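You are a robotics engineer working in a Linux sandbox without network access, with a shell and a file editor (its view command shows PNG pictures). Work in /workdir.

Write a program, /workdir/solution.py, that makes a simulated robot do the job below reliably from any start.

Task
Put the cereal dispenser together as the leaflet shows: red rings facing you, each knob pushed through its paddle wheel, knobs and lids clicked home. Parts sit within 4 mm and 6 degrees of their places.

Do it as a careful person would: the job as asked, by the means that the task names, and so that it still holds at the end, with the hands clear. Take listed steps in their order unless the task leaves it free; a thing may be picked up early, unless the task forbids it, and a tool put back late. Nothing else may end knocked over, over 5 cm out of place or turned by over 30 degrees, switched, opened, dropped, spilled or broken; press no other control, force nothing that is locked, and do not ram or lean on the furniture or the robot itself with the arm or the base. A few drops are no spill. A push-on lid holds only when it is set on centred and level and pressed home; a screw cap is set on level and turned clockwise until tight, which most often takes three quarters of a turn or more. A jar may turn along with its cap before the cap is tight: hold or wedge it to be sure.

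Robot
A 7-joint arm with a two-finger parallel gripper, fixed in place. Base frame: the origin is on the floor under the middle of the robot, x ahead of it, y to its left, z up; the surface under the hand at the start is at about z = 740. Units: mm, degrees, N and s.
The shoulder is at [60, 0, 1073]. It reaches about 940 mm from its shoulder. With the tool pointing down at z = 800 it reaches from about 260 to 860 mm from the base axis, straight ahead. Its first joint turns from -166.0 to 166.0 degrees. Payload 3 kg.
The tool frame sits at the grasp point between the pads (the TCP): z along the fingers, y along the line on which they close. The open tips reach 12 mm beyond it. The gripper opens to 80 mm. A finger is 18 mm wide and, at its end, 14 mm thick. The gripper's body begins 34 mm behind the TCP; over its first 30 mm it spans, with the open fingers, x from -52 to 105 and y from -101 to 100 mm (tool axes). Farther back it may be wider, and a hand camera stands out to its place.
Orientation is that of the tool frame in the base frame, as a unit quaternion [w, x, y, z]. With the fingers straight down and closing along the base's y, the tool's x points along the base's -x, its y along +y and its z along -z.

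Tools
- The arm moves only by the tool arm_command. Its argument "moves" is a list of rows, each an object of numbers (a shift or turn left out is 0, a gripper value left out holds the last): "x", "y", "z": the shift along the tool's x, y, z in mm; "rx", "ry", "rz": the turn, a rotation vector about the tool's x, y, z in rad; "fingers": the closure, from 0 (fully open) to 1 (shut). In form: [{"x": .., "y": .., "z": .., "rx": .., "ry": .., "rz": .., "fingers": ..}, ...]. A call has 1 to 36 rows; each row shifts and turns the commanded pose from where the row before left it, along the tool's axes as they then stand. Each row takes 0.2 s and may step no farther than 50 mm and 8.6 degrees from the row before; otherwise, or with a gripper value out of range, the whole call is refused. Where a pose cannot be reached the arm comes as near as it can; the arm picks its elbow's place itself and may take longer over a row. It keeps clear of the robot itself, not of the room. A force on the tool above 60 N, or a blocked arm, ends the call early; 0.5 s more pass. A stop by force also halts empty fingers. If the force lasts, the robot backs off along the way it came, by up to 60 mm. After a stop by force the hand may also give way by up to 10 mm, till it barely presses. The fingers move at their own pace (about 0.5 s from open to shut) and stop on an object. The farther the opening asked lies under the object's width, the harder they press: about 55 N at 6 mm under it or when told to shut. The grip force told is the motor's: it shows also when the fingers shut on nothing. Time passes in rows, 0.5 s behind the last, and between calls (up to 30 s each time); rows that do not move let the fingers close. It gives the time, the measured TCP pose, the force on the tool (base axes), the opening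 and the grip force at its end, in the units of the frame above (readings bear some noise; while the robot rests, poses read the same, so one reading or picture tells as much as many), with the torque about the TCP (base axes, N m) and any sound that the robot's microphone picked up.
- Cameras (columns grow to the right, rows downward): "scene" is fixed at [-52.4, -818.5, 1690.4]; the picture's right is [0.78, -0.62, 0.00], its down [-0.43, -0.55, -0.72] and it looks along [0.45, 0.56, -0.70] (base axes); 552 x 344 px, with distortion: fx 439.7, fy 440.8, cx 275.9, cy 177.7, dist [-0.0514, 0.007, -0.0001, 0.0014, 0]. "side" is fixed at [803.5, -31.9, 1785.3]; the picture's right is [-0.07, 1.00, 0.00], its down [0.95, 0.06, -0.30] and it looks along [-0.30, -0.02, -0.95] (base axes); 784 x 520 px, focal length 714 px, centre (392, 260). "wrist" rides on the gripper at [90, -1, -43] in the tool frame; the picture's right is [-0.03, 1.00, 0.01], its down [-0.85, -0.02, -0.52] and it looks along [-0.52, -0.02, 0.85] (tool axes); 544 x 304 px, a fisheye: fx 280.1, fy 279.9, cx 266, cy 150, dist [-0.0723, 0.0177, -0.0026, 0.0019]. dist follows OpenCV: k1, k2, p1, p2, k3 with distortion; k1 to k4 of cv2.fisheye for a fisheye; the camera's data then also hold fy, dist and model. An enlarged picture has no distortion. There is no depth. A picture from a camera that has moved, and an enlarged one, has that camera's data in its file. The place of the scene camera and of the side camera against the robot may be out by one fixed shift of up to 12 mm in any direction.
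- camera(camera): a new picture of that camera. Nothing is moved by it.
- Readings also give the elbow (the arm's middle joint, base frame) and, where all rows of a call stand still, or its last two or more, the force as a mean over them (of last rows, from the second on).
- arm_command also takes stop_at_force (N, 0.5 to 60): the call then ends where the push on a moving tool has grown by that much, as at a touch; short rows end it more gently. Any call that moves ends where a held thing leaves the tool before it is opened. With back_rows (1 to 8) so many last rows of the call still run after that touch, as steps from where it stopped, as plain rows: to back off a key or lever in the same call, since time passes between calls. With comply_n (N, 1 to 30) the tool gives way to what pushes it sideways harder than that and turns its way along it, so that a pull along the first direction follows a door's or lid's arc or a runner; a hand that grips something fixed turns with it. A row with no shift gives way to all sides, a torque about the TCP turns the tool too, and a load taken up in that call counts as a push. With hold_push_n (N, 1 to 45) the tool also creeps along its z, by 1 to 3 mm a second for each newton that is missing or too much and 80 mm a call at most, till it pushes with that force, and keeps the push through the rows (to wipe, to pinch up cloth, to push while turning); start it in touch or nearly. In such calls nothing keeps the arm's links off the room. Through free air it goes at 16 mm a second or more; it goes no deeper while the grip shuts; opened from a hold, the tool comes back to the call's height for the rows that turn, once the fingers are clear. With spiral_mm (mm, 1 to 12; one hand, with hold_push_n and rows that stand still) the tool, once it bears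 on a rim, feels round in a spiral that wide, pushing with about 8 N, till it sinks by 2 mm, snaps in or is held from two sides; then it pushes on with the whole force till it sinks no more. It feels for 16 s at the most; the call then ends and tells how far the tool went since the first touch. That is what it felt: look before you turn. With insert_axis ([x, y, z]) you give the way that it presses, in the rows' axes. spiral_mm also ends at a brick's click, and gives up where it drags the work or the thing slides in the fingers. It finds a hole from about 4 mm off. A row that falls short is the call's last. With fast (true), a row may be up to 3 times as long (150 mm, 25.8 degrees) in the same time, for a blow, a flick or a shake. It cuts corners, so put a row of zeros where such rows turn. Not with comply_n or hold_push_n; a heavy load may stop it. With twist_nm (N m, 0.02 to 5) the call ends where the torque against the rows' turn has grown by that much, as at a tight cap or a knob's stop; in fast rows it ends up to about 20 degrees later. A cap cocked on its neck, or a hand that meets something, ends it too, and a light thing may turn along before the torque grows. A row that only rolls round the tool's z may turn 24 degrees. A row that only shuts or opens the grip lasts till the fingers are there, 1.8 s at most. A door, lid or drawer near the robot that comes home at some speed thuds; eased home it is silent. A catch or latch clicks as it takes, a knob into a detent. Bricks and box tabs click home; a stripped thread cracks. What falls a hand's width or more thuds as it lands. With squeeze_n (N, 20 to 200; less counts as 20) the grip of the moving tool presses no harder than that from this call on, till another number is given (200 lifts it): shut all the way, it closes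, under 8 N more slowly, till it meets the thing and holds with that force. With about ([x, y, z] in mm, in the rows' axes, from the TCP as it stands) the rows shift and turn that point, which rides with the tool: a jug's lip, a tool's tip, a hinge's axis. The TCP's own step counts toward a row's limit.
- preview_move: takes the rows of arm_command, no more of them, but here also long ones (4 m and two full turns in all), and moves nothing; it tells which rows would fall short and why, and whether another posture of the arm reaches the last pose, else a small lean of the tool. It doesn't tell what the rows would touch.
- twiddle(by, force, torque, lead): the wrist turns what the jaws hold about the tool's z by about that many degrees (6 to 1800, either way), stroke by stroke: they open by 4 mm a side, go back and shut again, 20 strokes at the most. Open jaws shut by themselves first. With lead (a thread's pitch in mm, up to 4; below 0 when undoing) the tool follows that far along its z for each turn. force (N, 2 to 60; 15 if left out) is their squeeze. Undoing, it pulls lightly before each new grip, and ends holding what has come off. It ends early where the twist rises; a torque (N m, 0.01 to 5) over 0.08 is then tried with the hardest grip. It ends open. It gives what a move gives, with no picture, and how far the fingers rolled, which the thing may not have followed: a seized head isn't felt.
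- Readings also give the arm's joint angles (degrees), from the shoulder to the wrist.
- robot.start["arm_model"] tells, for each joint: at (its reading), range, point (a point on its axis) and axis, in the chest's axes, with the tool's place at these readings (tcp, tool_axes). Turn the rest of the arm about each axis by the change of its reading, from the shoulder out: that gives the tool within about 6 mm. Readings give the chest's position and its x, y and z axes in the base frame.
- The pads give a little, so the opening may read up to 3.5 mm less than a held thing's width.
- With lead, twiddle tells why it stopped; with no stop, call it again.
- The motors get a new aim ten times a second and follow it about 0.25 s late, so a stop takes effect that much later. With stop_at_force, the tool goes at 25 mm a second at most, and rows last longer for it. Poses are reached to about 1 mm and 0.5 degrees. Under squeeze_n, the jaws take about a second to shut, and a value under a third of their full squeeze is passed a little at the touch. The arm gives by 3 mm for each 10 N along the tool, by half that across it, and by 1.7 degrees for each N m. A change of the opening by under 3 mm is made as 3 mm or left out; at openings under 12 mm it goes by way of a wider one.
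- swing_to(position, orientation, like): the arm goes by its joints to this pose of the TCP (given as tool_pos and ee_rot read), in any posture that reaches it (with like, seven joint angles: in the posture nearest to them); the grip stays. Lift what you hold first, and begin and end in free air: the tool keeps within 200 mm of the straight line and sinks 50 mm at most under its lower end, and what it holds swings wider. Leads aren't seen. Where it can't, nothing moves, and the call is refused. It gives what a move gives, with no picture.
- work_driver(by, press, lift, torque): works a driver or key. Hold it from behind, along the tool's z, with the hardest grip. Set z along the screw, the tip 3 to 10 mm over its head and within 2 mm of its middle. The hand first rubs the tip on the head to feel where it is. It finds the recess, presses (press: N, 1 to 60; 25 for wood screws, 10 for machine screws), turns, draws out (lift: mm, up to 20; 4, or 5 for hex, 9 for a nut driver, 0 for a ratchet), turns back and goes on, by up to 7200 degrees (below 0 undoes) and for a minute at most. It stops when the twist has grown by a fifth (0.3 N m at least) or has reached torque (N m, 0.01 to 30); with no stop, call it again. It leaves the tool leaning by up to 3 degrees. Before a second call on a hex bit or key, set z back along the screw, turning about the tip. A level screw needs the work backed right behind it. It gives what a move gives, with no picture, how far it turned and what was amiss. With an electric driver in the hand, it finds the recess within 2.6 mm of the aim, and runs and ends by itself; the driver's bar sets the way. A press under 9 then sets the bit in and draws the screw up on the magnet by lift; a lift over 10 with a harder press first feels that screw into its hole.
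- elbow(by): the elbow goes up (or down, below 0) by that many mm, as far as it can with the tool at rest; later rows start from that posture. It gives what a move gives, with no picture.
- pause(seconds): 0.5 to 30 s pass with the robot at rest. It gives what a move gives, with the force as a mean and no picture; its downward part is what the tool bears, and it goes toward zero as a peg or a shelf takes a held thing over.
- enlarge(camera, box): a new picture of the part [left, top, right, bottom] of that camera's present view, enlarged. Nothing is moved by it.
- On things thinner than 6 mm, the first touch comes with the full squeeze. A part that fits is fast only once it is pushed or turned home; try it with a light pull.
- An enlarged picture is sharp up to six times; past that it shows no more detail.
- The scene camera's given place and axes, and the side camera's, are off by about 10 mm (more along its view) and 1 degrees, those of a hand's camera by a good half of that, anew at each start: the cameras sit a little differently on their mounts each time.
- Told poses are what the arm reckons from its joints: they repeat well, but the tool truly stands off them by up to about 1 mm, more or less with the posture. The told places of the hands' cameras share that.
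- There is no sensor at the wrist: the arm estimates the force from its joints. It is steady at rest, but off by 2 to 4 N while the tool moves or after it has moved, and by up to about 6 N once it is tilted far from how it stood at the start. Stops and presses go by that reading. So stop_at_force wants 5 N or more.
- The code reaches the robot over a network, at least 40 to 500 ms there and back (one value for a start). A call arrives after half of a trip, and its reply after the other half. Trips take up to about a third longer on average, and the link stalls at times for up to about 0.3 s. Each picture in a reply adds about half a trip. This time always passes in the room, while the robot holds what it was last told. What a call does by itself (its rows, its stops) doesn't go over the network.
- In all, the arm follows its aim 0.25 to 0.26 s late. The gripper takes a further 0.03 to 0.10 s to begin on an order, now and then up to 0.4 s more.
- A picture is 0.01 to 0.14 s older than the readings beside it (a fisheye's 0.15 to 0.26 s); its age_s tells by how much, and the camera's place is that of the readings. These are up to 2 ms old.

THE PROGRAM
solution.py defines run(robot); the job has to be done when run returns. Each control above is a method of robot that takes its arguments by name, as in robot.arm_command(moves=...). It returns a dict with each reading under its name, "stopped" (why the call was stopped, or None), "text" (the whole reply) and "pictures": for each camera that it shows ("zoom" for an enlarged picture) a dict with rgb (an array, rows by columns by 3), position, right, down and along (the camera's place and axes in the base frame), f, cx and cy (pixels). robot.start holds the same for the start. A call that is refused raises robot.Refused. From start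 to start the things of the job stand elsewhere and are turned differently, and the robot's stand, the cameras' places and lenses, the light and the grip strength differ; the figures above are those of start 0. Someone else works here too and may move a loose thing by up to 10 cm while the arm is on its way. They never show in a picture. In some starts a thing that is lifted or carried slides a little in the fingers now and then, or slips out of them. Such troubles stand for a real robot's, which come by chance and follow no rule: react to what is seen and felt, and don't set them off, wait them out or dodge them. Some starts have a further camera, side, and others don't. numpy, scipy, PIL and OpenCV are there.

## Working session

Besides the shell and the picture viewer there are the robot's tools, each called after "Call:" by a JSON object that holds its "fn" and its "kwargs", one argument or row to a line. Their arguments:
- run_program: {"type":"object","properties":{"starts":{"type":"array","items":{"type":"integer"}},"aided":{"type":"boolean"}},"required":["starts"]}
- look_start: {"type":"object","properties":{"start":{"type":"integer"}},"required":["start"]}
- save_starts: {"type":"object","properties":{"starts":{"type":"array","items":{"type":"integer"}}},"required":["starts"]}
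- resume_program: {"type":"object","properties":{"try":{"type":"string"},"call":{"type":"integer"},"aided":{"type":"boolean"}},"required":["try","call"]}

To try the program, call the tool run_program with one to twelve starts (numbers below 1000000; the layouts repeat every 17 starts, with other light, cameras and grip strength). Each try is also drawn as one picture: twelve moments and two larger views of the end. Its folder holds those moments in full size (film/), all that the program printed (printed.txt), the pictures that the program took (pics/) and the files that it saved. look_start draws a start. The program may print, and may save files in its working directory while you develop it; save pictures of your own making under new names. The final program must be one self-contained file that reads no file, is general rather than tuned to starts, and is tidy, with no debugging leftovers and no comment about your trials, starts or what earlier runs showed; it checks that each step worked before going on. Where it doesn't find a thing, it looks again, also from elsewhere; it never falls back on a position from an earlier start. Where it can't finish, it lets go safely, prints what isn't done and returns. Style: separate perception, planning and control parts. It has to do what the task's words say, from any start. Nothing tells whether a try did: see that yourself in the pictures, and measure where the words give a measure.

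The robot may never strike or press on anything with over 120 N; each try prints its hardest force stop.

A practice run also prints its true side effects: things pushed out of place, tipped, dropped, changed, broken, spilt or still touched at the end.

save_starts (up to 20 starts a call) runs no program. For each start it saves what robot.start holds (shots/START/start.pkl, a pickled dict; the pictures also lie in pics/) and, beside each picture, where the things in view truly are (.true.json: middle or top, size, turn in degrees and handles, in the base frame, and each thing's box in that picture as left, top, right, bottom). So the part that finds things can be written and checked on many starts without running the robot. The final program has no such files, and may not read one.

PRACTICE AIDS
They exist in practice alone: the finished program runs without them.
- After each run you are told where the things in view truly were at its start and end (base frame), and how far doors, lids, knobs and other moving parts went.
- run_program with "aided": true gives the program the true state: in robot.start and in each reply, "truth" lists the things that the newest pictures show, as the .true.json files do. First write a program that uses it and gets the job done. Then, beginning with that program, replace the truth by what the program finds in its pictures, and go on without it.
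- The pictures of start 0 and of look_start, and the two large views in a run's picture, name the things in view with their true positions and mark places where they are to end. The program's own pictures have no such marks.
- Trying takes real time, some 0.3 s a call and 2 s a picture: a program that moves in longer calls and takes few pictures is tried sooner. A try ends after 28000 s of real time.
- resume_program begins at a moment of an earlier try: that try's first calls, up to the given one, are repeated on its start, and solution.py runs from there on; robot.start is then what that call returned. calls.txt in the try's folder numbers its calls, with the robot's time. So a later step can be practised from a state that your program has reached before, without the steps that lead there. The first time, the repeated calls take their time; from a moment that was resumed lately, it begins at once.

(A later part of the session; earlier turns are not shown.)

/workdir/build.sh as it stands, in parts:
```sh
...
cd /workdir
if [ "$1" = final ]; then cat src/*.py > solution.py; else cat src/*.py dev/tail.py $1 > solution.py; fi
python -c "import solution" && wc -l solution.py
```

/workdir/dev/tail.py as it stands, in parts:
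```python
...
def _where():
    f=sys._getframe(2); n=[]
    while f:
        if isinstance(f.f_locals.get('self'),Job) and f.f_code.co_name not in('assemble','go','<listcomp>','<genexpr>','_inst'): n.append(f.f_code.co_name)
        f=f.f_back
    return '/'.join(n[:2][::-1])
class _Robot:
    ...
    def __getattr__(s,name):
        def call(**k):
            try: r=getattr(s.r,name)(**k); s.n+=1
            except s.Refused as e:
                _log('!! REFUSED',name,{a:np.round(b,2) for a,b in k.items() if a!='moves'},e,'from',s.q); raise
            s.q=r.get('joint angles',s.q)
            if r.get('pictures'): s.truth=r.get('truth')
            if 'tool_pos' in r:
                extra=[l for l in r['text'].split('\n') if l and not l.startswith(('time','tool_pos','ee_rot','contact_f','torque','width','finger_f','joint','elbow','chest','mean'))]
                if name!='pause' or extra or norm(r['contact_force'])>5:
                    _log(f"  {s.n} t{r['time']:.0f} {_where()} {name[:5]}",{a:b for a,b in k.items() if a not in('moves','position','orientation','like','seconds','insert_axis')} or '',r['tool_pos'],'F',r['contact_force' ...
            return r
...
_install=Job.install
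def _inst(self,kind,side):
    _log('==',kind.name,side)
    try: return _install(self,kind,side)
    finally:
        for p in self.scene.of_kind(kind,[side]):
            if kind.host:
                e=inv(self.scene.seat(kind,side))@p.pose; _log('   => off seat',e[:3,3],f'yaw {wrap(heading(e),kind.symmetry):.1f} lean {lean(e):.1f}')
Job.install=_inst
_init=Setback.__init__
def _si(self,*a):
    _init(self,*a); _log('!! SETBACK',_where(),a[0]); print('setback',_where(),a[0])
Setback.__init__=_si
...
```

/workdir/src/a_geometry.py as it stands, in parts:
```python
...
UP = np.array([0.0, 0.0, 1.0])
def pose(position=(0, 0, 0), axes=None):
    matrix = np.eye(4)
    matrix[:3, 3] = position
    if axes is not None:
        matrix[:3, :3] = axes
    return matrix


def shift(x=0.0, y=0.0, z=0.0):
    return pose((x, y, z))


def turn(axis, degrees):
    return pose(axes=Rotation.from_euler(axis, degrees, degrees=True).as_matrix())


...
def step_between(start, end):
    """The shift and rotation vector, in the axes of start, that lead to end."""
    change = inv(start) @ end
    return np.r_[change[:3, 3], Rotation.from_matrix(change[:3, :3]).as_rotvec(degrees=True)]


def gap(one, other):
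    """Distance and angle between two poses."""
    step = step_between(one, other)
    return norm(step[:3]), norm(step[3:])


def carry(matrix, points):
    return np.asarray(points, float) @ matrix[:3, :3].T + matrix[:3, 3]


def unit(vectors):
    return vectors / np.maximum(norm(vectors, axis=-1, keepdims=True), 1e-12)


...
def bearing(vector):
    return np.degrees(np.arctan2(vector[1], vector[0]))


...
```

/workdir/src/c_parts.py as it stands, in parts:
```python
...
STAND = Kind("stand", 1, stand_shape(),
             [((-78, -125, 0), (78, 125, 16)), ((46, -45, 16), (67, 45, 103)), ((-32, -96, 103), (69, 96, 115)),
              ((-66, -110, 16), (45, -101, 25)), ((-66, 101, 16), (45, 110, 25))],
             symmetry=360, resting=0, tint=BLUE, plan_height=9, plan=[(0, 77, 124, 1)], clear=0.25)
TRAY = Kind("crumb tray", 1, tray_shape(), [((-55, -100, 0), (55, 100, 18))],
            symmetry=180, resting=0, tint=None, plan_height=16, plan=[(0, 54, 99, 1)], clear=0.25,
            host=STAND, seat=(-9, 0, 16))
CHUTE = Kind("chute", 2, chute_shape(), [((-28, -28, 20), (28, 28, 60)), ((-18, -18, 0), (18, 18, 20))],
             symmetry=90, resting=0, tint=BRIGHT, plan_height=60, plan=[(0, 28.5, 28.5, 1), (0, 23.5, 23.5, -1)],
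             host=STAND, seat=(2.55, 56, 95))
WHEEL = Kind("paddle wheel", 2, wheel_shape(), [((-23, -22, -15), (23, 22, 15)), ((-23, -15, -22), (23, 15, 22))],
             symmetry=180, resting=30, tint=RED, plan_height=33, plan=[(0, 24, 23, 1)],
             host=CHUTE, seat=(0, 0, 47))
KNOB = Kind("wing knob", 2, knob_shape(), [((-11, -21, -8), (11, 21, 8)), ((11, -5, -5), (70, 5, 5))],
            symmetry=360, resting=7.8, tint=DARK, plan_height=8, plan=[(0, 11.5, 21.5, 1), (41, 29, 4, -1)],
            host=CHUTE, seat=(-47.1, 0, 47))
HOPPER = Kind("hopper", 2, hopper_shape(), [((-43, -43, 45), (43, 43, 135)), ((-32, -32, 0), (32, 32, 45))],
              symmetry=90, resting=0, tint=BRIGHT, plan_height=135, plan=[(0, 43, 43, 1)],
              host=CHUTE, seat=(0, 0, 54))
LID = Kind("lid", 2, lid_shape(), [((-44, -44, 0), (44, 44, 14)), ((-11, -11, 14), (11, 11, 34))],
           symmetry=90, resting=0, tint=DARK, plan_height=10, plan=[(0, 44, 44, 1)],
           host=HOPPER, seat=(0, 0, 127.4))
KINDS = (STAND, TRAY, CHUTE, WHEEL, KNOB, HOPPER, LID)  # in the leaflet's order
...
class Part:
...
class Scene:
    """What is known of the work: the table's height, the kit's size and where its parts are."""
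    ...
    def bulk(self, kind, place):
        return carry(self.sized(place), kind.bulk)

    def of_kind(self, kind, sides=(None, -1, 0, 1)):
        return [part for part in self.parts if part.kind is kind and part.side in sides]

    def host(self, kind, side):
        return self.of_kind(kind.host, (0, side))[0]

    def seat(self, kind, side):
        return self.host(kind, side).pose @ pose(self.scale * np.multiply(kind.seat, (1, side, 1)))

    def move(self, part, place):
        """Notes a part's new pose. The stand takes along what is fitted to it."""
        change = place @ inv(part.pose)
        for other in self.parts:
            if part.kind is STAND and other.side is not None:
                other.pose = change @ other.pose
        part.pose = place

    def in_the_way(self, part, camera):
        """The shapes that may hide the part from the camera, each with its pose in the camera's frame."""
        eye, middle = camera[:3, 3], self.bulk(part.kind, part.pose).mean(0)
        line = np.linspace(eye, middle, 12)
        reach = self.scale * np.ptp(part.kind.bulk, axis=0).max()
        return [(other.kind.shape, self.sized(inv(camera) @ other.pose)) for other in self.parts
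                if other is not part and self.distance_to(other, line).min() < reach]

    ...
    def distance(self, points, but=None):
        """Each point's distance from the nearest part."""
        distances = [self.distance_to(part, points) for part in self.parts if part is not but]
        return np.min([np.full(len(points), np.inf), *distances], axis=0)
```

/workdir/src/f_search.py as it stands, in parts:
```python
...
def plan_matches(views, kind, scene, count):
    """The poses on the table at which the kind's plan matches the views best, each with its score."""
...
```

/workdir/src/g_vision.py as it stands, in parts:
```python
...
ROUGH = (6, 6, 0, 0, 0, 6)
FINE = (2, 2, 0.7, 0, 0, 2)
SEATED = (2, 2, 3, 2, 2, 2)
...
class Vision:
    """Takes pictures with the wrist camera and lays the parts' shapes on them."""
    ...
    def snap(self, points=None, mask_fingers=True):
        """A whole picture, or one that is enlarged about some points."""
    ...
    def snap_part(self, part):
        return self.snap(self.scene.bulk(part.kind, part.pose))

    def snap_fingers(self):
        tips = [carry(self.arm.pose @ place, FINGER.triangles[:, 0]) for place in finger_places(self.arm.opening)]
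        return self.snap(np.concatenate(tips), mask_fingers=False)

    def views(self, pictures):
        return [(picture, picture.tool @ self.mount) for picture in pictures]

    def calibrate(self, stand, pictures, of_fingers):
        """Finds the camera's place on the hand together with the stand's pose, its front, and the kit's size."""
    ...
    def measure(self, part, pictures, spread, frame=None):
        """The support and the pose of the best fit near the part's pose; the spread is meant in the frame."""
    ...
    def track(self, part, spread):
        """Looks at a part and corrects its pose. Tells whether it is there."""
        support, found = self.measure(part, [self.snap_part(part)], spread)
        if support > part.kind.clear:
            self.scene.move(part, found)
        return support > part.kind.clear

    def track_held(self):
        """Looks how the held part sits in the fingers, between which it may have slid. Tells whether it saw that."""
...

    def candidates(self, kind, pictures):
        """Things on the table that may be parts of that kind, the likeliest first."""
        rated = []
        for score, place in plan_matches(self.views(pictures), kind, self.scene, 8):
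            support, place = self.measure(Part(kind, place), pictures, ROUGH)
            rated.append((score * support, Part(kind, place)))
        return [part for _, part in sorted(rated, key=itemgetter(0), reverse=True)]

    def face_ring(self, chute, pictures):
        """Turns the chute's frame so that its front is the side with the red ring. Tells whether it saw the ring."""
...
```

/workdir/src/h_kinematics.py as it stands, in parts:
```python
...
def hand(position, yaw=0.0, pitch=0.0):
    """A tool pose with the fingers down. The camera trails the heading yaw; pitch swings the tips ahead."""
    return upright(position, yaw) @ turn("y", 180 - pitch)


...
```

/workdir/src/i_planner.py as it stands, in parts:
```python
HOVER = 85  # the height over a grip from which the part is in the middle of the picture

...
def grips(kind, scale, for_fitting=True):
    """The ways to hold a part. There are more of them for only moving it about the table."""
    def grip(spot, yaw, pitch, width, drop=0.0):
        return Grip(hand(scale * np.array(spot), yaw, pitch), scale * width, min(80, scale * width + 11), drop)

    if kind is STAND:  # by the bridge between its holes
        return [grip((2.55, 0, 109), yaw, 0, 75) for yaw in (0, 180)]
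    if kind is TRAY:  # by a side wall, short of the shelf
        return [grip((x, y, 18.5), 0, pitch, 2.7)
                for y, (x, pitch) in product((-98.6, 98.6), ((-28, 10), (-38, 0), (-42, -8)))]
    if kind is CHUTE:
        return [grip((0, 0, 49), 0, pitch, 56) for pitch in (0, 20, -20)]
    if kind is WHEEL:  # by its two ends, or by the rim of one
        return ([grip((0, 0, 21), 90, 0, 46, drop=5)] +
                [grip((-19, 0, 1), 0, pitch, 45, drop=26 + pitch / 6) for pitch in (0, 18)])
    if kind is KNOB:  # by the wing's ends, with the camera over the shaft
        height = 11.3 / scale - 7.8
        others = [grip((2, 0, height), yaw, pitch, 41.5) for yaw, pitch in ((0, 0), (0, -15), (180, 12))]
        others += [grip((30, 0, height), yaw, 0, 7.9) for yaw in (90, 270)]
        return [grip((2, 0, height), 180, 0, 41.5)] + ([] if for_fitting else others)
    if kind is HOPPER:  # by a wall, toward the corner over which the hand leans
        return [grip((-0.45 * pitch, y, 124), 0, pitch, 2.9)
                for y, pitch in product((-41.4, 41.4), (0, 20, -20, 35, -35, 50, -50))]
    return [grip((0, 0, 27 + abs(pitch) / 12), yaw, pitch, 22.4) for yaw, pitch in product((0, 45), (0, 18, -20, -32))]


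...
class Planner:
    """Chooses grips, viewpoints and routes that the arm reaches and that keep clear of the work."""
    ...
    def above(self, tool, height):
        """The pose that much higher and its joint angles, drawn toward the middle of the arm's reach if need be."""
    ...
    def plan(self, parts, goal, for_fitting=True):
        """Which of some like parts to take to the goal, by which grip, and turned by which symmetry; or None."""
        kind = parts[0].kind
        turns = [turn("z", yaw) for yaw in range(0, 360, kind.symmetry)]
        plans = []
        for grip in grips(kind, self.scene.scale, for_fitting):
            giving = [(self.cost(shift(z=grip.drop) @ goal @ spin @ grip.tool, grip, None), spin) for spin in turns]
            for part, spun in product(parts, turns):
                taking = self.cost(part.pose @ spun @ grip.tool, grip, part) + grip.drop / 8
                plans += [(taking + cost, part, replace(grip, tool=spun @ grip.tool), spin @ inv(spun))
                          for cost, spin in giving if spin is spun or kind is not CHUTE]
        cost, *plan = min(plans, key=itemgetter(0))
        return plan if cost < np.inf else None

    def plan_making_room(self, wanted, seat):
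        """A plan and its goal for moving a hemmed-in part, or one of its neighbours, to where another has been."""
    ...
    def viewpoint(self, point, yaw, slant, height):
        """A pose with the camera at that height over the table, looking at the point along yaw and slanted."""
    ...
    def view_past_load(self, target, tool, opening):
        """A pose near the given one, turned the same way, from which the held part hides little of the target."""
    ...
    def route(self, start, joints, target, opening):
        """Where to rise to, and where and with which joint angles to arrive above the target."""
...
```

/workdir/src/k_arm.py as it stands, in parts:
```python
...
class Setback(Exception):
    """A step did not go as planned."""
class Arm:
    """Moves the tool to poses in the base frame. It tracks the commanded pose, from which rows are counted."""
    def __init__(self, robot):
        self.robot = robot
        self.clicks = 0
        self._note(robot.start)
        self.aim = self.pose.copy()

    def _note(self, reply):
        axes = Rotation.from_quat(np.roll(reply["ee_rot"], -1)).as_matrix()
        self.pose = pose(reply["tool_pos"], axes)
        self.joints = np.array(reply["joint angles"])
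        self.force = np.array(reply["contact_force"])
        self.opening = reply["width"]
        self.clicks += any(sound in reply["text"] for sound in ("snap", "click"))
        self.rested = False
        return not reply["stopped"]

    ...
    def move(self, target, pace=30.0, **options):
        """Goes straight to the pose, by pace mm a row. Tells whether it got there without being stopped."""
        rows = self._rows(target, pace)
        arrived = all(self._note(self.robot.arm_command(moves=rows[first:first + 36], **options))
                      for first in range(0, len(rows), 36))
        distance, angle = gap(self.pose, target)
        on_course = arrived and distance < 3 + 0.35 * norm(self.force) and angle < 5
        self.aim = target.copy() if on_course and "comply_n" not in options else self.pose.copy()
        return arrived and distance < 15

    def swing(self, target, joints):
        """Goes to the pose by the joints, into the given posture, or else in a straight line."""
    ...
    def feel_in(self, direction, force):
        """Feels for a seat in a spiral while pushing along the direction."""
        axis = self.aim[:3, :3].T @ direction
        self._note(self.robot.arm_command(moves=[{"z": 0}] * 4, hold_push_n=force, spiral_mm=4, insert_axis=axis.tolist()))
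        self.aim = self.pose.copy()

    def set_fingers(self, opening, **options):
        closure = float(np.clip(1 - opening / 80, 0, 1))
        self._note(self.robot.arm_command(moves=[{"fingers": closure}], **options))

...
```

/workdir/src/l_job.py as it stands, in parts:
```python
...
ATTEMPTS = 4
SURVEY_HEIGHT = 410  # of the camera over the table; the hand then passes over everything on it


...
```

```bash
cd /workdir && mkdir -p old && cp -r src old/src_018 && rm src/l_job.py && cat > src/l_handler.py <<'E'
class Handler:
    """Takes the hand along planned routes and handles parts, checking each move by sight and touch."""

    def __init__(self, arm, scene, vision, planner):
        self.arm, self.scene, self.vision, self.planner = arm, scene, vision, planner
        self.grip = None  # by which the held part was taken
        self.origin = None  # where it stood

    def go(self, target, pace=30.0, **options):
        """A straight move through free air."""
        if max(gap(self.arm.aim, target)) > 0.05:
            self.expect(self.arm.move(target, pace, **options), "the arm was stopped on its way")

    def creep(self, target):
        """A straight move close to the work, which a touch ends."""
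        self.go(target, pace=5, stop_at_force=8)

    def rise(self, height=45):
        self.go(shift(z=height) @ self.arm.aim, pace=15)

    def travel(self, target):
        first, last, joints = self.planner.route(self.arm.aim, self.arm.joints, target, self.arm.opening)
        self.go(first)
        self.expect(self.arm.swing(last, joints), "the arm was stopped on its way")
        self.go(target, stop_at_force=12)

    def look_at(self, point, yaw=0.0, slant=24.0, height=SURVEY_HEIGHT):
        """Points the camera at a place, turned by yaw from looking outward. Tells whether it could."""
        view = self.planner.viewpoint(point, bearing(point) + yaw, slant, height)
        if view is not None:
            self.travel(view)
        return view is not None

    def expect(self, condition, otherwise):
        """Raises a setback if the condition fails, or if the held part is gone."""
        scene, part = self.scene, self.scene.held
        if part and self.arm.opening < self.grip.width / 2:
            part.pose = self.arm.pose @ scene.in_hand
            scene.held = scene.in_hand = None
            raise Setback(f"the {part.kind.name} slipped out of the fingers")
        if not condition:
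            raise Setback(otherwise)

    def sight(self, part):
        seen = self.vision.track_held() if part is self.scene.held else self.vision.track(part, FINE)
        self.expect(seen, f"the {part.kind.name} is not where it was")

    def pick(self, part, grip):
        arm, scene = self.arm, self.scene
        arm.set_fingers(80)
        self.travel(self.planner.above(part.pose @ grip.tool, HOVER)[0])
        self.sight(part)
        arm.set_fingers(grip.opening)
        self.creep(shift(z=scene.top(part) + 22 - (part.pose @ grip.tool)[2, 3]) @ part.pose @ grip.tool)
        self.sight(part)
        arm.move(part.pose @ grip.tool, pace=3, stop_at_force=8)
        short = step_between(arm.pose, part.pose @ grip.tool)[:3]
        self.expect(norm(short) < 4, f"the fingers met something over the {part.kind.name}")
        arm.set_fingers(0)
        self.expect(abs(arm.opening - grip.width) < max(1.6, 0.08 * grip.width),
                    f"the fingers missed the {part.kind.name}")
        self.grip, self.origin = grip, part.pose
        scene.held, scene.in_hand = part, pose(short * (1, 0, 1)) @ inv(grip.tool)
        self.rise()

    def bring(self, side, turned):
        """Carries the held part over its seat and looks at both. Gives the tool's pose for letting it go."""
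        scene, part = self.scene, self.scene.held
        host = scene.host(part.kind, side)

        def seated():
            return scene.seat(part.kind, side) @ turned @ inv(scene.in_hand)

        self.travel(self.planner.view_past_load(host, seated(), self.arm.opening))
        self.sight(host)
        self.sight(part)
        return scene.seat(part.kind, side) @ turned

    def hold_at(self, place):
        """Takes the held part to that pose, and makes sure by sight that it is there."""
        scene = self.scene
        self.creep(place @ inv(scene.in_hand))
        self.sight(scene.held)
        self.creep(place @ inv(scene.in_hand))

    def lower(self, goal, depth):
        """Sets the held part down into a seat of that depth, giving way to the rim."""
        arm, scene = self.arm, self.scene
        height = (arm.aim @ scene.in_hand)[2, 3] - goal[2, 3]
        self.go(shift(z=max(height - 20, depth + 25)) @ goal @ inv(scene.in_hand), pace=15)
        self.hold_at(shift(z=depth + 8) @ goal)
        tool = goal @ inv(scene.in_hand)
        arm.move(shift(z=-5) @ tool, pace=3, stop_at_force=12, comply_n=3)
        self.expect(True, "")
        if arm.pose[2, 3] > tool[2, 3] + 3.5:
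            arm.feel_in(-UP, 12)
        self.expect(arm.pose[2, 3] < tool[2, 3] + 3.5, f"the {scene.held.kind.name} does not go into its seat")

    def press_home(self, direction, forces):
        """Pushes the held part along the direction, harder each time, until it clicks. Tells whether it did."""
        arm = self.arm
        for force in forces:
            if not arm.clicked:
                arm.move(pose((3 + 0.45 * (force + arm.force @ direction)) * direction) @ arm.aim, pace=2,
                         stop_at_force=max(6, force + arm.force @ direction))
                self.expect(True, "")
        arm.move(arm.pose, pace=4)
        return arm.clicked

    def release(self):
        scene = self.scene
        scene.held.pose = self.arm.pose @ scene.in_hand
        scene.held = scene.in_hand = None
        self.arm.set_fingers(self.grip.opening)

    def put_down(self, goal):
        """Sets the held part on the table."""
        arm, scene, part = self.arm, self.scene, self.scene.held
        self.travel(self.planner.above(goal @ self.grip.tool, 60)[0])
        self.vision.track_held()
        tool = goal @ inv(scene.in_hand)
        self.go(shift(z=35) @ tool, pace=10)
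        arm.move(shift(z=-6) @ tool, pace=3, stop_at_force=8 + max(0, -arm.force[2]))
        self.expect(arm.pose[2, 3] < tool[2, 3] + 20, f"something is under the {part.kind.name}")
        self.release()
        part.pose = goal
        self.rise()

    def withdraw(self):
        """Takes the hand up from the work."""
        arm = self.arm
        if not self.scene.held and self.grip and arm.opening < self.grip.opening - 3:
            arm.set_fingers(self.grip.opening)
        for height in 45, self.scene.table + 260 - arm.aim[2, 3] - 45:
            raised = self.planner.above(arm.aim, height)[0] if height > 0 else None
            if raised is not None:
                self.go(raised, pace=15)


E
cat > src/m_job.py <<'E'
# ======================================================================================================
# The job
# ======================================================================================================

PATIENCE = 12  # setbacks after which the job is given up


class Job:
    def __init__(self, robot):
        self.arm, self.scene = Arm(robot), Scene()
        self.vision = Vision(robot, self.arm, self.scene)
        self.planner = Planner(robot.start, self.scene, self.vision)
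        self.handler = Handler(self.arm, self.scene, self.vision, self.planner)
        self.stand = None

    # ------------------------------------------------------------------------------------------ finding

    def survey(self, spots, yaw=0.0):
        """Whole pictures of these spots on the table."""
        self.arm.set_fingers(14)
        return [self.vision.snap() for x, y in spots if self.handler.look_at(np.array([x, y, self.scene.table]), yaw)]

    def find_stand(self):
        for reach in (520, 640, 420):
            pictures = self.survey([(reach, y) for y in (-180, 60, 300)])
            of_fingers = [self.vision.snap_fingers()]
            self.arm.set_fingers(60)
            of_fingers.append(self.vision.snap_fingers())
            self.arm.set_fingers(80)
            stand = Part(STAND, plan_matches(self.vision.views(pictures), STAND, self.scene, 1)[0][1], 0)
            for yaw, slant, height in ((-55, 40, 290), (0, 42, 330), (75, 30, 320), (170, 22, 350)):
                if self.handler.look_at(carry(stand.pose, (0, 0, 58)), yaw, slant, height):
                    pictures.append(self.vision.snap_part(stand))
            if self.vision.calibrate(stand, pictures, of_fingers):
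                self.stand = stand
                self.scene.parts.append(stand)
                return
        raise Setback("the stand was not found")

    def find_stand_again(self):
        stand, scene = self.stand, self.scene
        self.arm.set_fingers(80)
        for yaw in (0, 50, -50):
            if self.handler.look_at(carry(stand.pose, (0, 0, 58)), yaw, 35):
                picture = self.vision.snap()
                places = [stand.pose] + [place @ turn("z", spin) for (_, place), spin in product(
                    plan_matches(self.vision.views([picture]), STAND, scene, 3), (0, 180))]
                if self.vision.track_assembly(stand, places, picture):
                    return
        raise Setback("the stand was not found")

    def find_parts(self):
        """Searches the table around the stand until every part of the kit is accounted for."""
        scene = self.scene
        scene.parts = [part for part in scene.parts if part.side is not None]
        spots = np.array([(20, 320), (-170, 300), (-170, 0), (-170, -260), (0, -240)])
        for yaw, wider in ((0, 1.0), (30, 1.3), (-30, 0.7)):
            pictures = self.survey(self.stand.pose[:2, 3] + wider * spots, yaw) if scene.missing() else []
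            for kind in sorted(scene.missing(), key=lambda kind: -kind.plan_height):
                for part in self.vision.candidates(kind, pictures)[:5]:
                    if kind in scene.missing() and self.confirm(part):
                        scene.parts.append(part)
        if scene.missing():
            raise Setback("not found: " + ", ".join(kind.name for kind in scene.missing()))

    def confirm(self, part):
        """Takes a closer look at a thing that may be a loose part."""
        middle = self.scene.middle(part)
        if self.scene.distance(middle[None])[0] < 12:
            return False
        for yaw in (0, 80, -80, 170) if part.kind is CHUTE else (0,):
            if not (self.handler.look_at(middle, yaw, 30) and self.vision.track(part, FINE)):
                return False
            if part.kind is not CHUTE or self.vision.face_ring(part, [self.vision.snap_part(part)]):
                return True
        return False

    # ------------------------------------------------------------------------------------------ the steps

    def turn_stand(self):
        """Turns the stand's front toward the robot, above its neighbours and clear of what is behind it."""
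        handler, stand = self.handler, self.stand
        plan = self.planner.plan([stand], stand.pose @ turn("z", 180))
        handler.expect(plan, "the stand cannot be reached")
        handler.pick(stand, plan[1])
        aloft = handler.origin @ shift(110, 0, 60)
        for yaw in (0, 180):
            handler.travel(aloft @ turn("z", yaw) @ inv(self.scene.in_hand))
        handler.put_down(handler.origin @ turn("z", 180))
        self.find_stand_again()

    def fit_tray(self, side, turned):
        """Sets the tray between the rails, half way in, and slides it home with the open fingers."""
        arm, handler, scene, stand = self.arm, self.handler, self.scene, self.stand
        handler.travel(stand.pose @ shift(-130, 0, 150) @ turned @ handler.grip.tool)
        handler.sight(stand)
        handler.sight(scene.held)
        goal = scene.seat(TRAY, side) @ shift(-50 * scene.scale) @ turned
        back = pose(-70 * stand.pose[:3, 0])
        handler.creep(shift(z=34) @ back @ goal @ inv(scene.in_hand))
        handler.lower(goal, 9)
        handler.release()
        handler.go(shift(z=30) @ pose(-15 * stand.pose[:3, 0]) @ arm.aim)
        arm.set_fingers(80)
        pusher = stand.pose @ hand((-64 * scene.scale - 11, 0, 16 * scene.scale + 18), 0, 20)
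        handler.go(shift(z=25) @ back @ pusher)
        handler.creep(back @ pusher)
        arm.move(pose(2 * stand.pose[:3, 0]) @ pusher, pace=4, stop_at_force=7)
        handler.go(pose(-30 * stand.pose[:3, 0] + 20 * UP) @ pusher)

    def fit_chute(self, side, turned):
        self.handler.lower(self.handler.bring(side, turned), 20)
        self.handler.release()

    def fit_wheel(self, side, turned):
        drop = self.handler.grip.drop
        self.handler.lower(shift(z=drop) @ self.handler.bring(side, turned), 37 - drop)
        self.handler.release()

    def fit_knob(self, side, turned):
        arm, handler, scene = self.arm, self.handler, self.scene
        goal = handler.bring(side, turned)
        ahead, length = goal[:3, 0], 50.4 * scene.scale
        handler.go(goal @ shift(-length - 20, 0, 45) @ inv(scene.in_hand))
        handler.hold_at(goal @ shift(-length - 12))
        outside, tool = arm.aim, goal @ inv(scene.in_hand)

        def left():
            return (tool[:3, 3] - arm.pose[:3, 3]) @ ahead

        arm.clicked = False
        for _ in range(3):
            arm.move(pose(left() * ahead) @ arm.aim, pace=2, stop_at_force=6)
            handler.expect(True, "")
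            if left() < 6:
                break
            arm.feel_in(ahead, 6)
        if left() > 6 or not handler.press_home(ahead, (10, 16, 25, 45)):
            handler.go(pose((outside[:3, 3] - arm.aim[:3, 3]) @ ahead * ahead) @ arm.aim, pace=4)
            raise Setback("the knob does not click home")
        handler.release()

    def fit_hopper(self, side, turned):
        self.handler.lower(self.handler.bring(side, turned), 8)
        self.handler.release()

    def fit_lid(self, side, turned):
        handler = self.handler
        goal = handler.bring(side, turned)
        self.arm.clicked = False
        handler.lower(shift(z=2) @ goal, 7)
        handler.expect(handler.press_home(-UP, (20, 35, 50)), "the lid does not click home")
        handler.release()

    def install(self, kind, side):
        handler, scene = self.handler, self.scene
        loose, goal = scene.of_kind(kind, [None]), scene.seat(kind, side) @ shift(-50 * (kind is TRAY))
        for _ in range(4):
            if plan := self.planner.plan(loose, goal):
                break
            (part, grip, turned), spot = self.planner.plan_making_room(loose[0], goal)
            handler.pick(part, grip)
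            handler.put_down(spot @ turned)
            scene.vacate(part.kind, handler.origin)
        handler.expect(plan, f"the {kind.name} cannot be reached")
        part, grip, turned = plan
        handler.pick(part, grip)
        {TRAY: self.fit_tray, CHUTE: self.fit_chute, WHEEL: self.fit_wheel, KNOB: self.fit_knob,
         HOPPER: self.fit_hopper, LID: self.fit_lid}[kind](side, turned)
        scene.vacate(kind, handler.origin)
        part.pose, part.side = scene.seat(kind, side) @ turned, side
        handler.rise()
        handler.go(self.planner.above(self.arm.aim, HOVER - 45)[0])
        self.arm.set_fingers(80)
        if not self.vision.is_seated(part):
            for yaw in (0, 60, -60):
                if handler.look_at(scene.middle(part), yaw, 20, scene.top(part) - scene.table + 220) and self.vision.is_seated(part):
                    return
            part.side = None
            raise Setback(f"the {kind.name} is not in its place")

    def still_to_do(self):
        return [(kind, side) for kind in KINDS for side in ((0,) if kind.count == 1 else (1, -1) if kind in (KNOB, LID) else (-1, 1))
                if not self.scene.of_kind(kind, [side])]

    def assemble(self):
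        for attempt in range(PATIENCE):
            try:
                if attempt:
                    self.handler.withdraw()
                if self.scene.held:
                    self.handler.put_down(self.handler.origin)
                    self.handler.withdraw()
                self.find_stand_again() if self.stand else self.find_stand()
                self.find_parts()
                if self.stand.pose[:2, 0] @ self.stand.pose[:2, 3] < 0:
                    self.turn_stand()
                for kind, side in self.still_to_do():
                    self.install(kind, side)
                return
            except Setback as setback:
                if "not found" in str(setback):
                    return


def run(robot):
    Job(robot).assemble()
E
python - <<'E'
def sub(p,a,b,n=1):
    s=open(p).read(); assert a in s,(p,a); open(p,'w').write(s.replace(a,b) if n==0 else s.replace(a,b,n))
p='src/c_parts.py'
sub(p,'seat=(0, 0, 54)','seat=(0, 0, 52.5)'); sub(p,'seat=(-9, 0, 16)','seat=(-10, 0, 16)')
sub(p,'''    def host(self, kind, side):''','''    def middle(self, part):
        return self.bulk(part.kind, part.pose).mean(0)

    def top(self, part):
        return self.bulk(part.kind, part.pose)[:, 2].max()

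    def missing(self):
        return [kind for kind in KINDS if len(self.of_kind(kind)) < kind.count]

    def vacate(self, kind, place):
        if kind is not WHEEL:  # it leaves its rest behind
            self.vacated += [carry(place, (0, y, 0)) for y in ((-55, 0, 55) if kind is TRAY else (0,))]

    def host(self, kind, side):''')
sub(p,'camera[:3, 3], self.bulk(part.kind, part.pose).mean(0)','camera[:3, 3], self.middle(part)')
p='src/g_vision.py'
sub(p,'''    def candidates(''','''    def track_assembly(self, stand, places, whole):
        """Finds the stand, with what is fitted to it, near one of these poses. Tells whether it is there."""
        before, fits = stand.pose, []
        for place in places:
            for _ in range(2):
                self.scene.move(stand, place)
                support, place = self.measure(stand, [whole], ROUGH)
            fits.append((support, place))
        self.scene.move(stand, max(fits, key=itemgetter(0))[1])
        if self.track(stand, (2, 2, 0, 0, 0, 1)):
            return True
        self.scene.move(stand, before)
        return False

    def is_seated(self, part):
        """Looks whether the part sits where it is meant to. Its distance from the camera is the least certain."""
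        picture = self.snap_part(part)
        support, found = self.measure(part, [picture], SEATED)
        middle = self.scene.middle(part)
        offset = carry(found @ inv(part.pose), middle) - middle
        view = unit(middle - (picture.tool @ self.mount)[:3, 3])
        return support > part.kind.clear and norm(offset - 0.5 * (offset @ view) * view) < 3.5 and gap(found, part.pose)[1] < 4.5

    def candidates(''')
p='src/i_planner.py'
sub(p,'''HOVER = 85 ''','''SURVEY_HEIGHT = 410  # of the camera over the table; the hand then passes over everything on it
HOVER = 85 ''')
sub(p,'grip((2.55, 0, 109), yaw','grip((6, 0, 108), yaw')
sub(p,'@ grip.tool, grip, None), spin)','@ grip.tool, grip, parts[0] if kind is STAND else None), spin)')
sub(p,'height = 11.3 / scale','height = 12.3 / scale')
p='src/k_arm.py'
sub(p,'self.clicks = 0','self.clicked = False'); sub(p,'self.clicks += any','self.clicked |= any')
sub(p,'0.35 * norm','0.6 * norm'); sub(p,'return arrived and distance < 15','return arrived and distance < 15 + 0.5 * norm(self.force)')
p='dev/tail.py'
sub(p,"isinstance(f.f_locals.get('self'),Job)","isinstance(f.f_locals.get('self'),(Job,Handler))"); sub(p,"'assemble','go',","'assemble','go','expect',")
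s=open(p).read()
a=s.index("    try: return _install"); b=s.index("Job.install=_inst")
s=s[:a]+"    return _install(self,kind,side)\n"+s[b:]
s=s.replace("; print('setback',_where(),a[0])","").replace("{a:b for a,b in k.items() if a not in('moves','position','orientation','like','seconds','insert_axis')} or ''","' '.join(f'{a[:4]}{b:.0f}' for a,b in k.items() if a not in('moves','position','orientation','like','seconds','insert_axis'))").replace("e[:110]","e[:75]")
open(p,'w').write(s)
E
cat > dev/sub.py <<'E'
def sub(p,a,b,n=1):
    s=open(p).read(); assert a in s,(p,a); open(p,'w').write(s.replace(a,b) if n==0 else s.replace(a,b,n))
def between(p,a,b,new):
    s=open(p).read(); i=s.index(a); j=s.index(b,i+1); open(p,'w').write(s[:i]+new+s[j:])
E
cat > dev/sum.sh <<'E'
#!/bin/bash
# sum.sh RUNPREFIX
for d in /workdir/runs/$1*; do echo "-- $(basename $d) snaps $(grep -c 'heard: snap' $d/log.txt) thuds $(grep -c 'thud' $d/log.txt) last: $(grep '^==' $d/log.txt | tail -1) $(grep '^cpu' $d/log.txt | cut -c1-7)"; grep -n '^!!\|Error' $d/log.txt | sed 's/!! SETBACK //' | cut -c1-110 | head -${2:-6}; done
E
chmod +x dev/sum.sh; ./build.sh
```

```text
1450 solution.py
```

Call:
{"fn": "run_program", "kwargs": {
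  "starts": [1,2,3,8],
  "aided": true
}}

```text
start 1: the program ran to its end; ended at 763 s after 611 calls; force stops 0; side effects: none; picture: runs/020_start1/film.png
truly, at the start (base frame, mm): dispenser stand middle [699.0, 112.0, 799.0], turned -76.0 degrees; crumb tray middle [506.0, 79.0, 753.0], turned -94.0 degrees; chute middle [515.0, 244.0, 773.0], turned -113.0 degrees; paddle wheel middle [549.0, 393.0, 773.0], turned 86.0 degrees; clear hopper middle [896.0, 205.0, 808.0], turned -143.0 degrees; chute middle [463.0, 412.0, 773.0], turned -105.0 degrees; paddle wheel middle [545.0, 318.0, 773.0], turned 86.0 degrees; clear hopper middle [682.0, 434.0, 808.0], turned 83.0 degrees; wing knob middle [448.0, -68.0, 752.0], turned -92.0 degrees; square lid middle [689.0, -116.0, 761.0], turned 150.0 degrees; wing knob middle [512.0, -130.0, 752.0], turned -99.0 degrees; square lid middle [577.0, -239.0, 761.0], turned -171.0 degrees; wheel rest middle [547.0, 355.0, 751.0], turned -94.0 degrees
truly, at the end (base frame, mm): dispenser stand middle [701.0, 112.0, 799.0], turned -76.0 degrees; crumb tray middle [691.0, 109.0, 768.0], turned -76.0 degrees; chute middle [691.0, 163.0, 862.0], turned -76.0 degrees; paddle wheel middle [668.0, 287.0, 766.0], turned 3.0 degrees; clear hopper middle [896.0, 205.0, 808.0], turned -143.0 degrees; chute middle [716.0, 62.0, 862.0], turned -76.0 degrees; paddle wheel middle [717.0, 62.0, 877.0], turned -76.0 degrees; clear hopper middle [682.0, 434.0, 808.0], turned 83.0 degrees; wing knob middle [448.0, -68.0, 752.0], turned -92.0 degrees; square lid middle [689.0, -116.0, 761.0], turned 150.0 degrees; wing knob middle [512.0, -130.0, 752.0], turned -99.0 degrees; square lid middle [577.0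, -239.0, 761.0], turned -171.0 degrees; wheel rest middle [551.0, 358.0, 751.0], turned -93.0 degrees

start 2: the program ran to its end; ended at 920 s after 567 calls; force stops 12, the hardest at 107 N; side effects: none; picture: runs/020_start2/film.png
truly, at the start (base frame, mm): dispenser stand middle [522.0, 242.0, 798.0], turned -83.0 degrees; crumb tray middle [356.0, 185.0, 746.0], turned -75.0 degrees; chute middle [314.0, 401.0, 768.0], turned -46.0 degrees; paddle wheel middle [410.0, 512.0, 768.0], turned 104.0 degrees; clear hopper middle [528.0, 498.0, 808.0], turned -2.0 degrees; chute middle [272.0, 537.0, 768.0], turned -119.0 degrees; paddle wheel middle [430.0, 429.0, 768.0], turned 104.0 degrees; clear hopper middle [555.0, 626.0, 808.0], turned 8.0 degrees; wing knob middle [412.0, 38.0, 744.0], turned -35.0 degrees; square lid middle [569.0, 31.0, 754.0], turned -91.0 degrees; wing knob middle [409.0, -62.0, 744.0], turned -85.0 degrees; square lid middle [524.0, -145.0, 754.0], turned -113.0 degrees; wheel rest middle [420.0, 471.0, 743.0], turned -76.0 degrees
truly, at the end (base frame, mm): dispenser stand middle [522.0, 242.0, 798.0], turned -83.0 degrees; crumb tray middle [356.0, 185.0, 746.0], turned -75.0 degrees; chute middle [314.0, 401.0, 768.0], turned -46.0 degrees; paddle wheel middle [410.0, 512.0, 768.0], turned 104.0 degrees; clear hopper middle [528.0, 498.0, 808.0], turned -2.0 degrees; chute middle [272.0, 537.0, 768.0], turned -119.0 degrees; paddle wheel middle [430.0, 429.0, 768.0], turned 104.0 degrees; clear hopper middle [555.0, 626.0, 808.0], turned 8.0 degrees; wing knob middle [412.0, 38.0, 744.0], turned -35.0 degrees; square lid middle [569.0, 31.0, 754.0], turned -91.0 degrees; wing knob middle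 [409.0, -62.0, 744.0], turned -85.0 degrees; square lid middle [524.0, -145.0, 754.0], turned -113.0 degrees; wheel rest middle [420.0, 471.0, 743.0], turned -76.0 degrees

start 3: the program ran to its end; ended at 590 s after 465 calls; force stops 12, the hardest at 93 N; side effects: none; picture: runs/020_start3/film.png
truly, at the start (base frame, mm): dispenser stand middle [745.0, -10.0, 800.0], turned 76.0 degrees; crumb tray middle [574.0, 90.0, 751.0], turned -83.0 degrees; chute middle [508.0, 280.0, 773.0], turned -85.0 degrees; paddle wheel middle [680.0, 363.0, 773.0], turned 103.0 degrees; clear hopper middle [884.0, 381.0, 810.0], turned 92.0 degrees; chute middle [587.0, 455.0, 773.0], turned -113.0 degrees; paddle wheel middle [698.0, 285.0, 773.0], turned 103.0 degrees; clear hopper middle [754.0, 470.0, 810.0], turned 110.0 degrees; wing knob middle [540.0, -87.0, 750.0], turned -105.0 degrees; square lid middle [718.0, -282.0, 759.0], turned 37.0 degrees; wing knob middle [554.0, -171.0, 750.0], turned -109.0 degrees; square lid middle [448.0, -233.0, 759.0], turned 172.0 degrees; wheel rest middle [689.0, 324.0, 749.0], turned -77.0 degrees
truly, at the end (base frame, mm): dispenser stand middle [745.0, -10.0, 800.0], turned 76.0 degrees; crumb tray middle [574.0, 90.0, 751.0], turned -83.0 degrees; chute middle [508.0, 280.0, 773.0], turned -85.0 degrees; paddle wheel middle [680.0, 363.0, 773.0], turned 103.0 degrees; clear hopper middle [884.0, 381.0, 810.0], turned 92.0 degrees; chute middle [587.0, 455.0, 773.0], turned -113.0 degrees; paddle wheel middle [698.0, 285.0, 773.0], turned 103.0 degrees; clear hopper middle [754.0, 470.0, 810.0], turned 110.0 degrees; wing knob middle [540.0, -87.0, 750.0], turned -105.0 degrees; square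 lid middle [718.0, -282.0, 759.0], turned 37.0 degrees; wing knob middle [554.0, -171.0, 750.0], turned -109.0 degrees; square lid middle [448.0, -233.0, 759.0], turned 172.0 degrees; wheel rest middle [689.0, 324.0, 749.0], turned -77.0 degrees

start 8: the program ran to its end; ended at 1421 s after 798 calls; force stops 0; side effects: none; picture: runs/020_start8/film.png
truly, at the start (base frame, mm): dispenser stand middle [564.0, 233.0, 793.0], turned -81.0 degrees; crumb tray middle [381.0, 252.0, 741.0], turned -86.0 degrees; chute middle [273.0, 449.0, 764.0], turned -77.0 degrees; paddle wheel middle [395.0, 522.0, 764.0], turned 97.0 degrees; clear hopper middle [759.0, 535.0, 804.0], turned -175.0 degrees; chute middle [336.0, 637.0, 764.0], turned -81.0 degrees; paddle wheel middle [405.0, 437.0, 764.0], turned 97.0 degrees; clear hopper middle [526.0, 621.0, 804.0], turned -4.0 degrees; wing knob middle [403.0, 80.0, 740.0], turned -41.0 degrees; square lid middle [670.0, 3.0, 750.0], turned 98.0 degrees; wing knob middle [477.0, 11.0, 740.0], turned -63.0 degrees; square lid middle [532.0, -50.0, 750.0], turned -133.0 degrees; long roller middle [631.0, -227.0, 758.0], turned 98.0 degrees; thumb nut middle [429.0, -189.0, 741.0], turned -23.0 degrees; short roller middle [703.0, -202.0, 758.0], turned -75.0 degrees; flaker brush middle [682.0, -280.0, 792.0], turned -77.0 degrees
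truly, at the end (base frame, mm): dispenser stand middle [564.0, 233.0, 793.0], turned -81.0 degrees; crumb tray middle [553.0, 232.0, 759.0], turned -81.0 degrees; chute middle [577.0, 175.0, 865.0], turned -81.0 degrees; paddle wheel middle [559.0, 292.0, 883.0], turned 100.0 degrees; clear hopper middle [747.0, 565.0, 804.0], turned -152.0 degrees; chute middle [558.0, 292.0, 865.0], turned -80.0 degrees; paddle wheel middle [578.0, 175.0, 883.0], turned 99.0 degrees; clear hopper middle [578.0, 176.0, 962.0], turned -81.0 degrees; wing knob middle [539.0, 289.0, 883.0], turned -80.0 degrees; square lid middle [670.0, 3.0, 750.0], turned 98.0 degrees; wing knob middle [558.0, 172.0, 883.0], turned -81.0 degrees; square lid middle [532.0, -50.0, 750.0], turned -133.0 degrees; thumb nut middle [429.0, -189.0, 741.0], turned -23.0 degrees; long roller middle [631.0, -227.0, 758.0], turned 98.0 degrees; short roller middle [703.0, -202.0, 758.0], turned -75.0 degrees; leaflet middle [864.0, 103.0, 873.0], turned -77.0 degrees
```

```bash
cd /workdir && dev/sum.sh 020
```

```text
-- 020_start1 snaps 0 thuds 1 last: == paddle wheel 1 cpu 64.
159:hold_at/sight the paddle wheel is not where it was
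220:bring/sight the chute is not where it was
285:hold_at/sight the paddle wheel is not where it was
346:bring/sight the chute is not where it was
406:bring/travel the paddle wheel slipped out of the fingers
487:find_parts not found: paddle wheel
-- 020_start2 snaps 0 thuds 0 last:  cpu 55.
40:look_at/travel the arm was stopped on its way
90:look_at/travel the arm was stopped on its way
143:look_at/travel the arm was stopped on its way
193:look_at/travel the arm was stopped on its way
243:look_at/travel the arm was stopped on its way
293:look_at/travel the arm was stopped on its way
-- 020_start3 snaps 0 thuds 0 last:  cpu 52.
26:look_at/travel the arm was stopped on its way
70:look_at/travel the arm was stopped on its way
114:look_at/travel the arm was stopped on its way
158:look_at/travel the arm was stopped on its way
202:look_at/travel the arm was stopped on its way
246:look_at/travel the arm was stopped on its way
-- 020_start8 snaps 2 thuds 0 last: == hopper 1 cpu 88.
73:pick/sight the chute is not where it was
310:fit_hopper/lower the hopper does not go into its seat
368:fit_hopper/lower the hopper does not go into its seat
375:put_down the hopper slipped out of the fingers
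421:bring/sight the hopper is not where it was
479:fit_hopper/lower the hopper does not go into its seat
```

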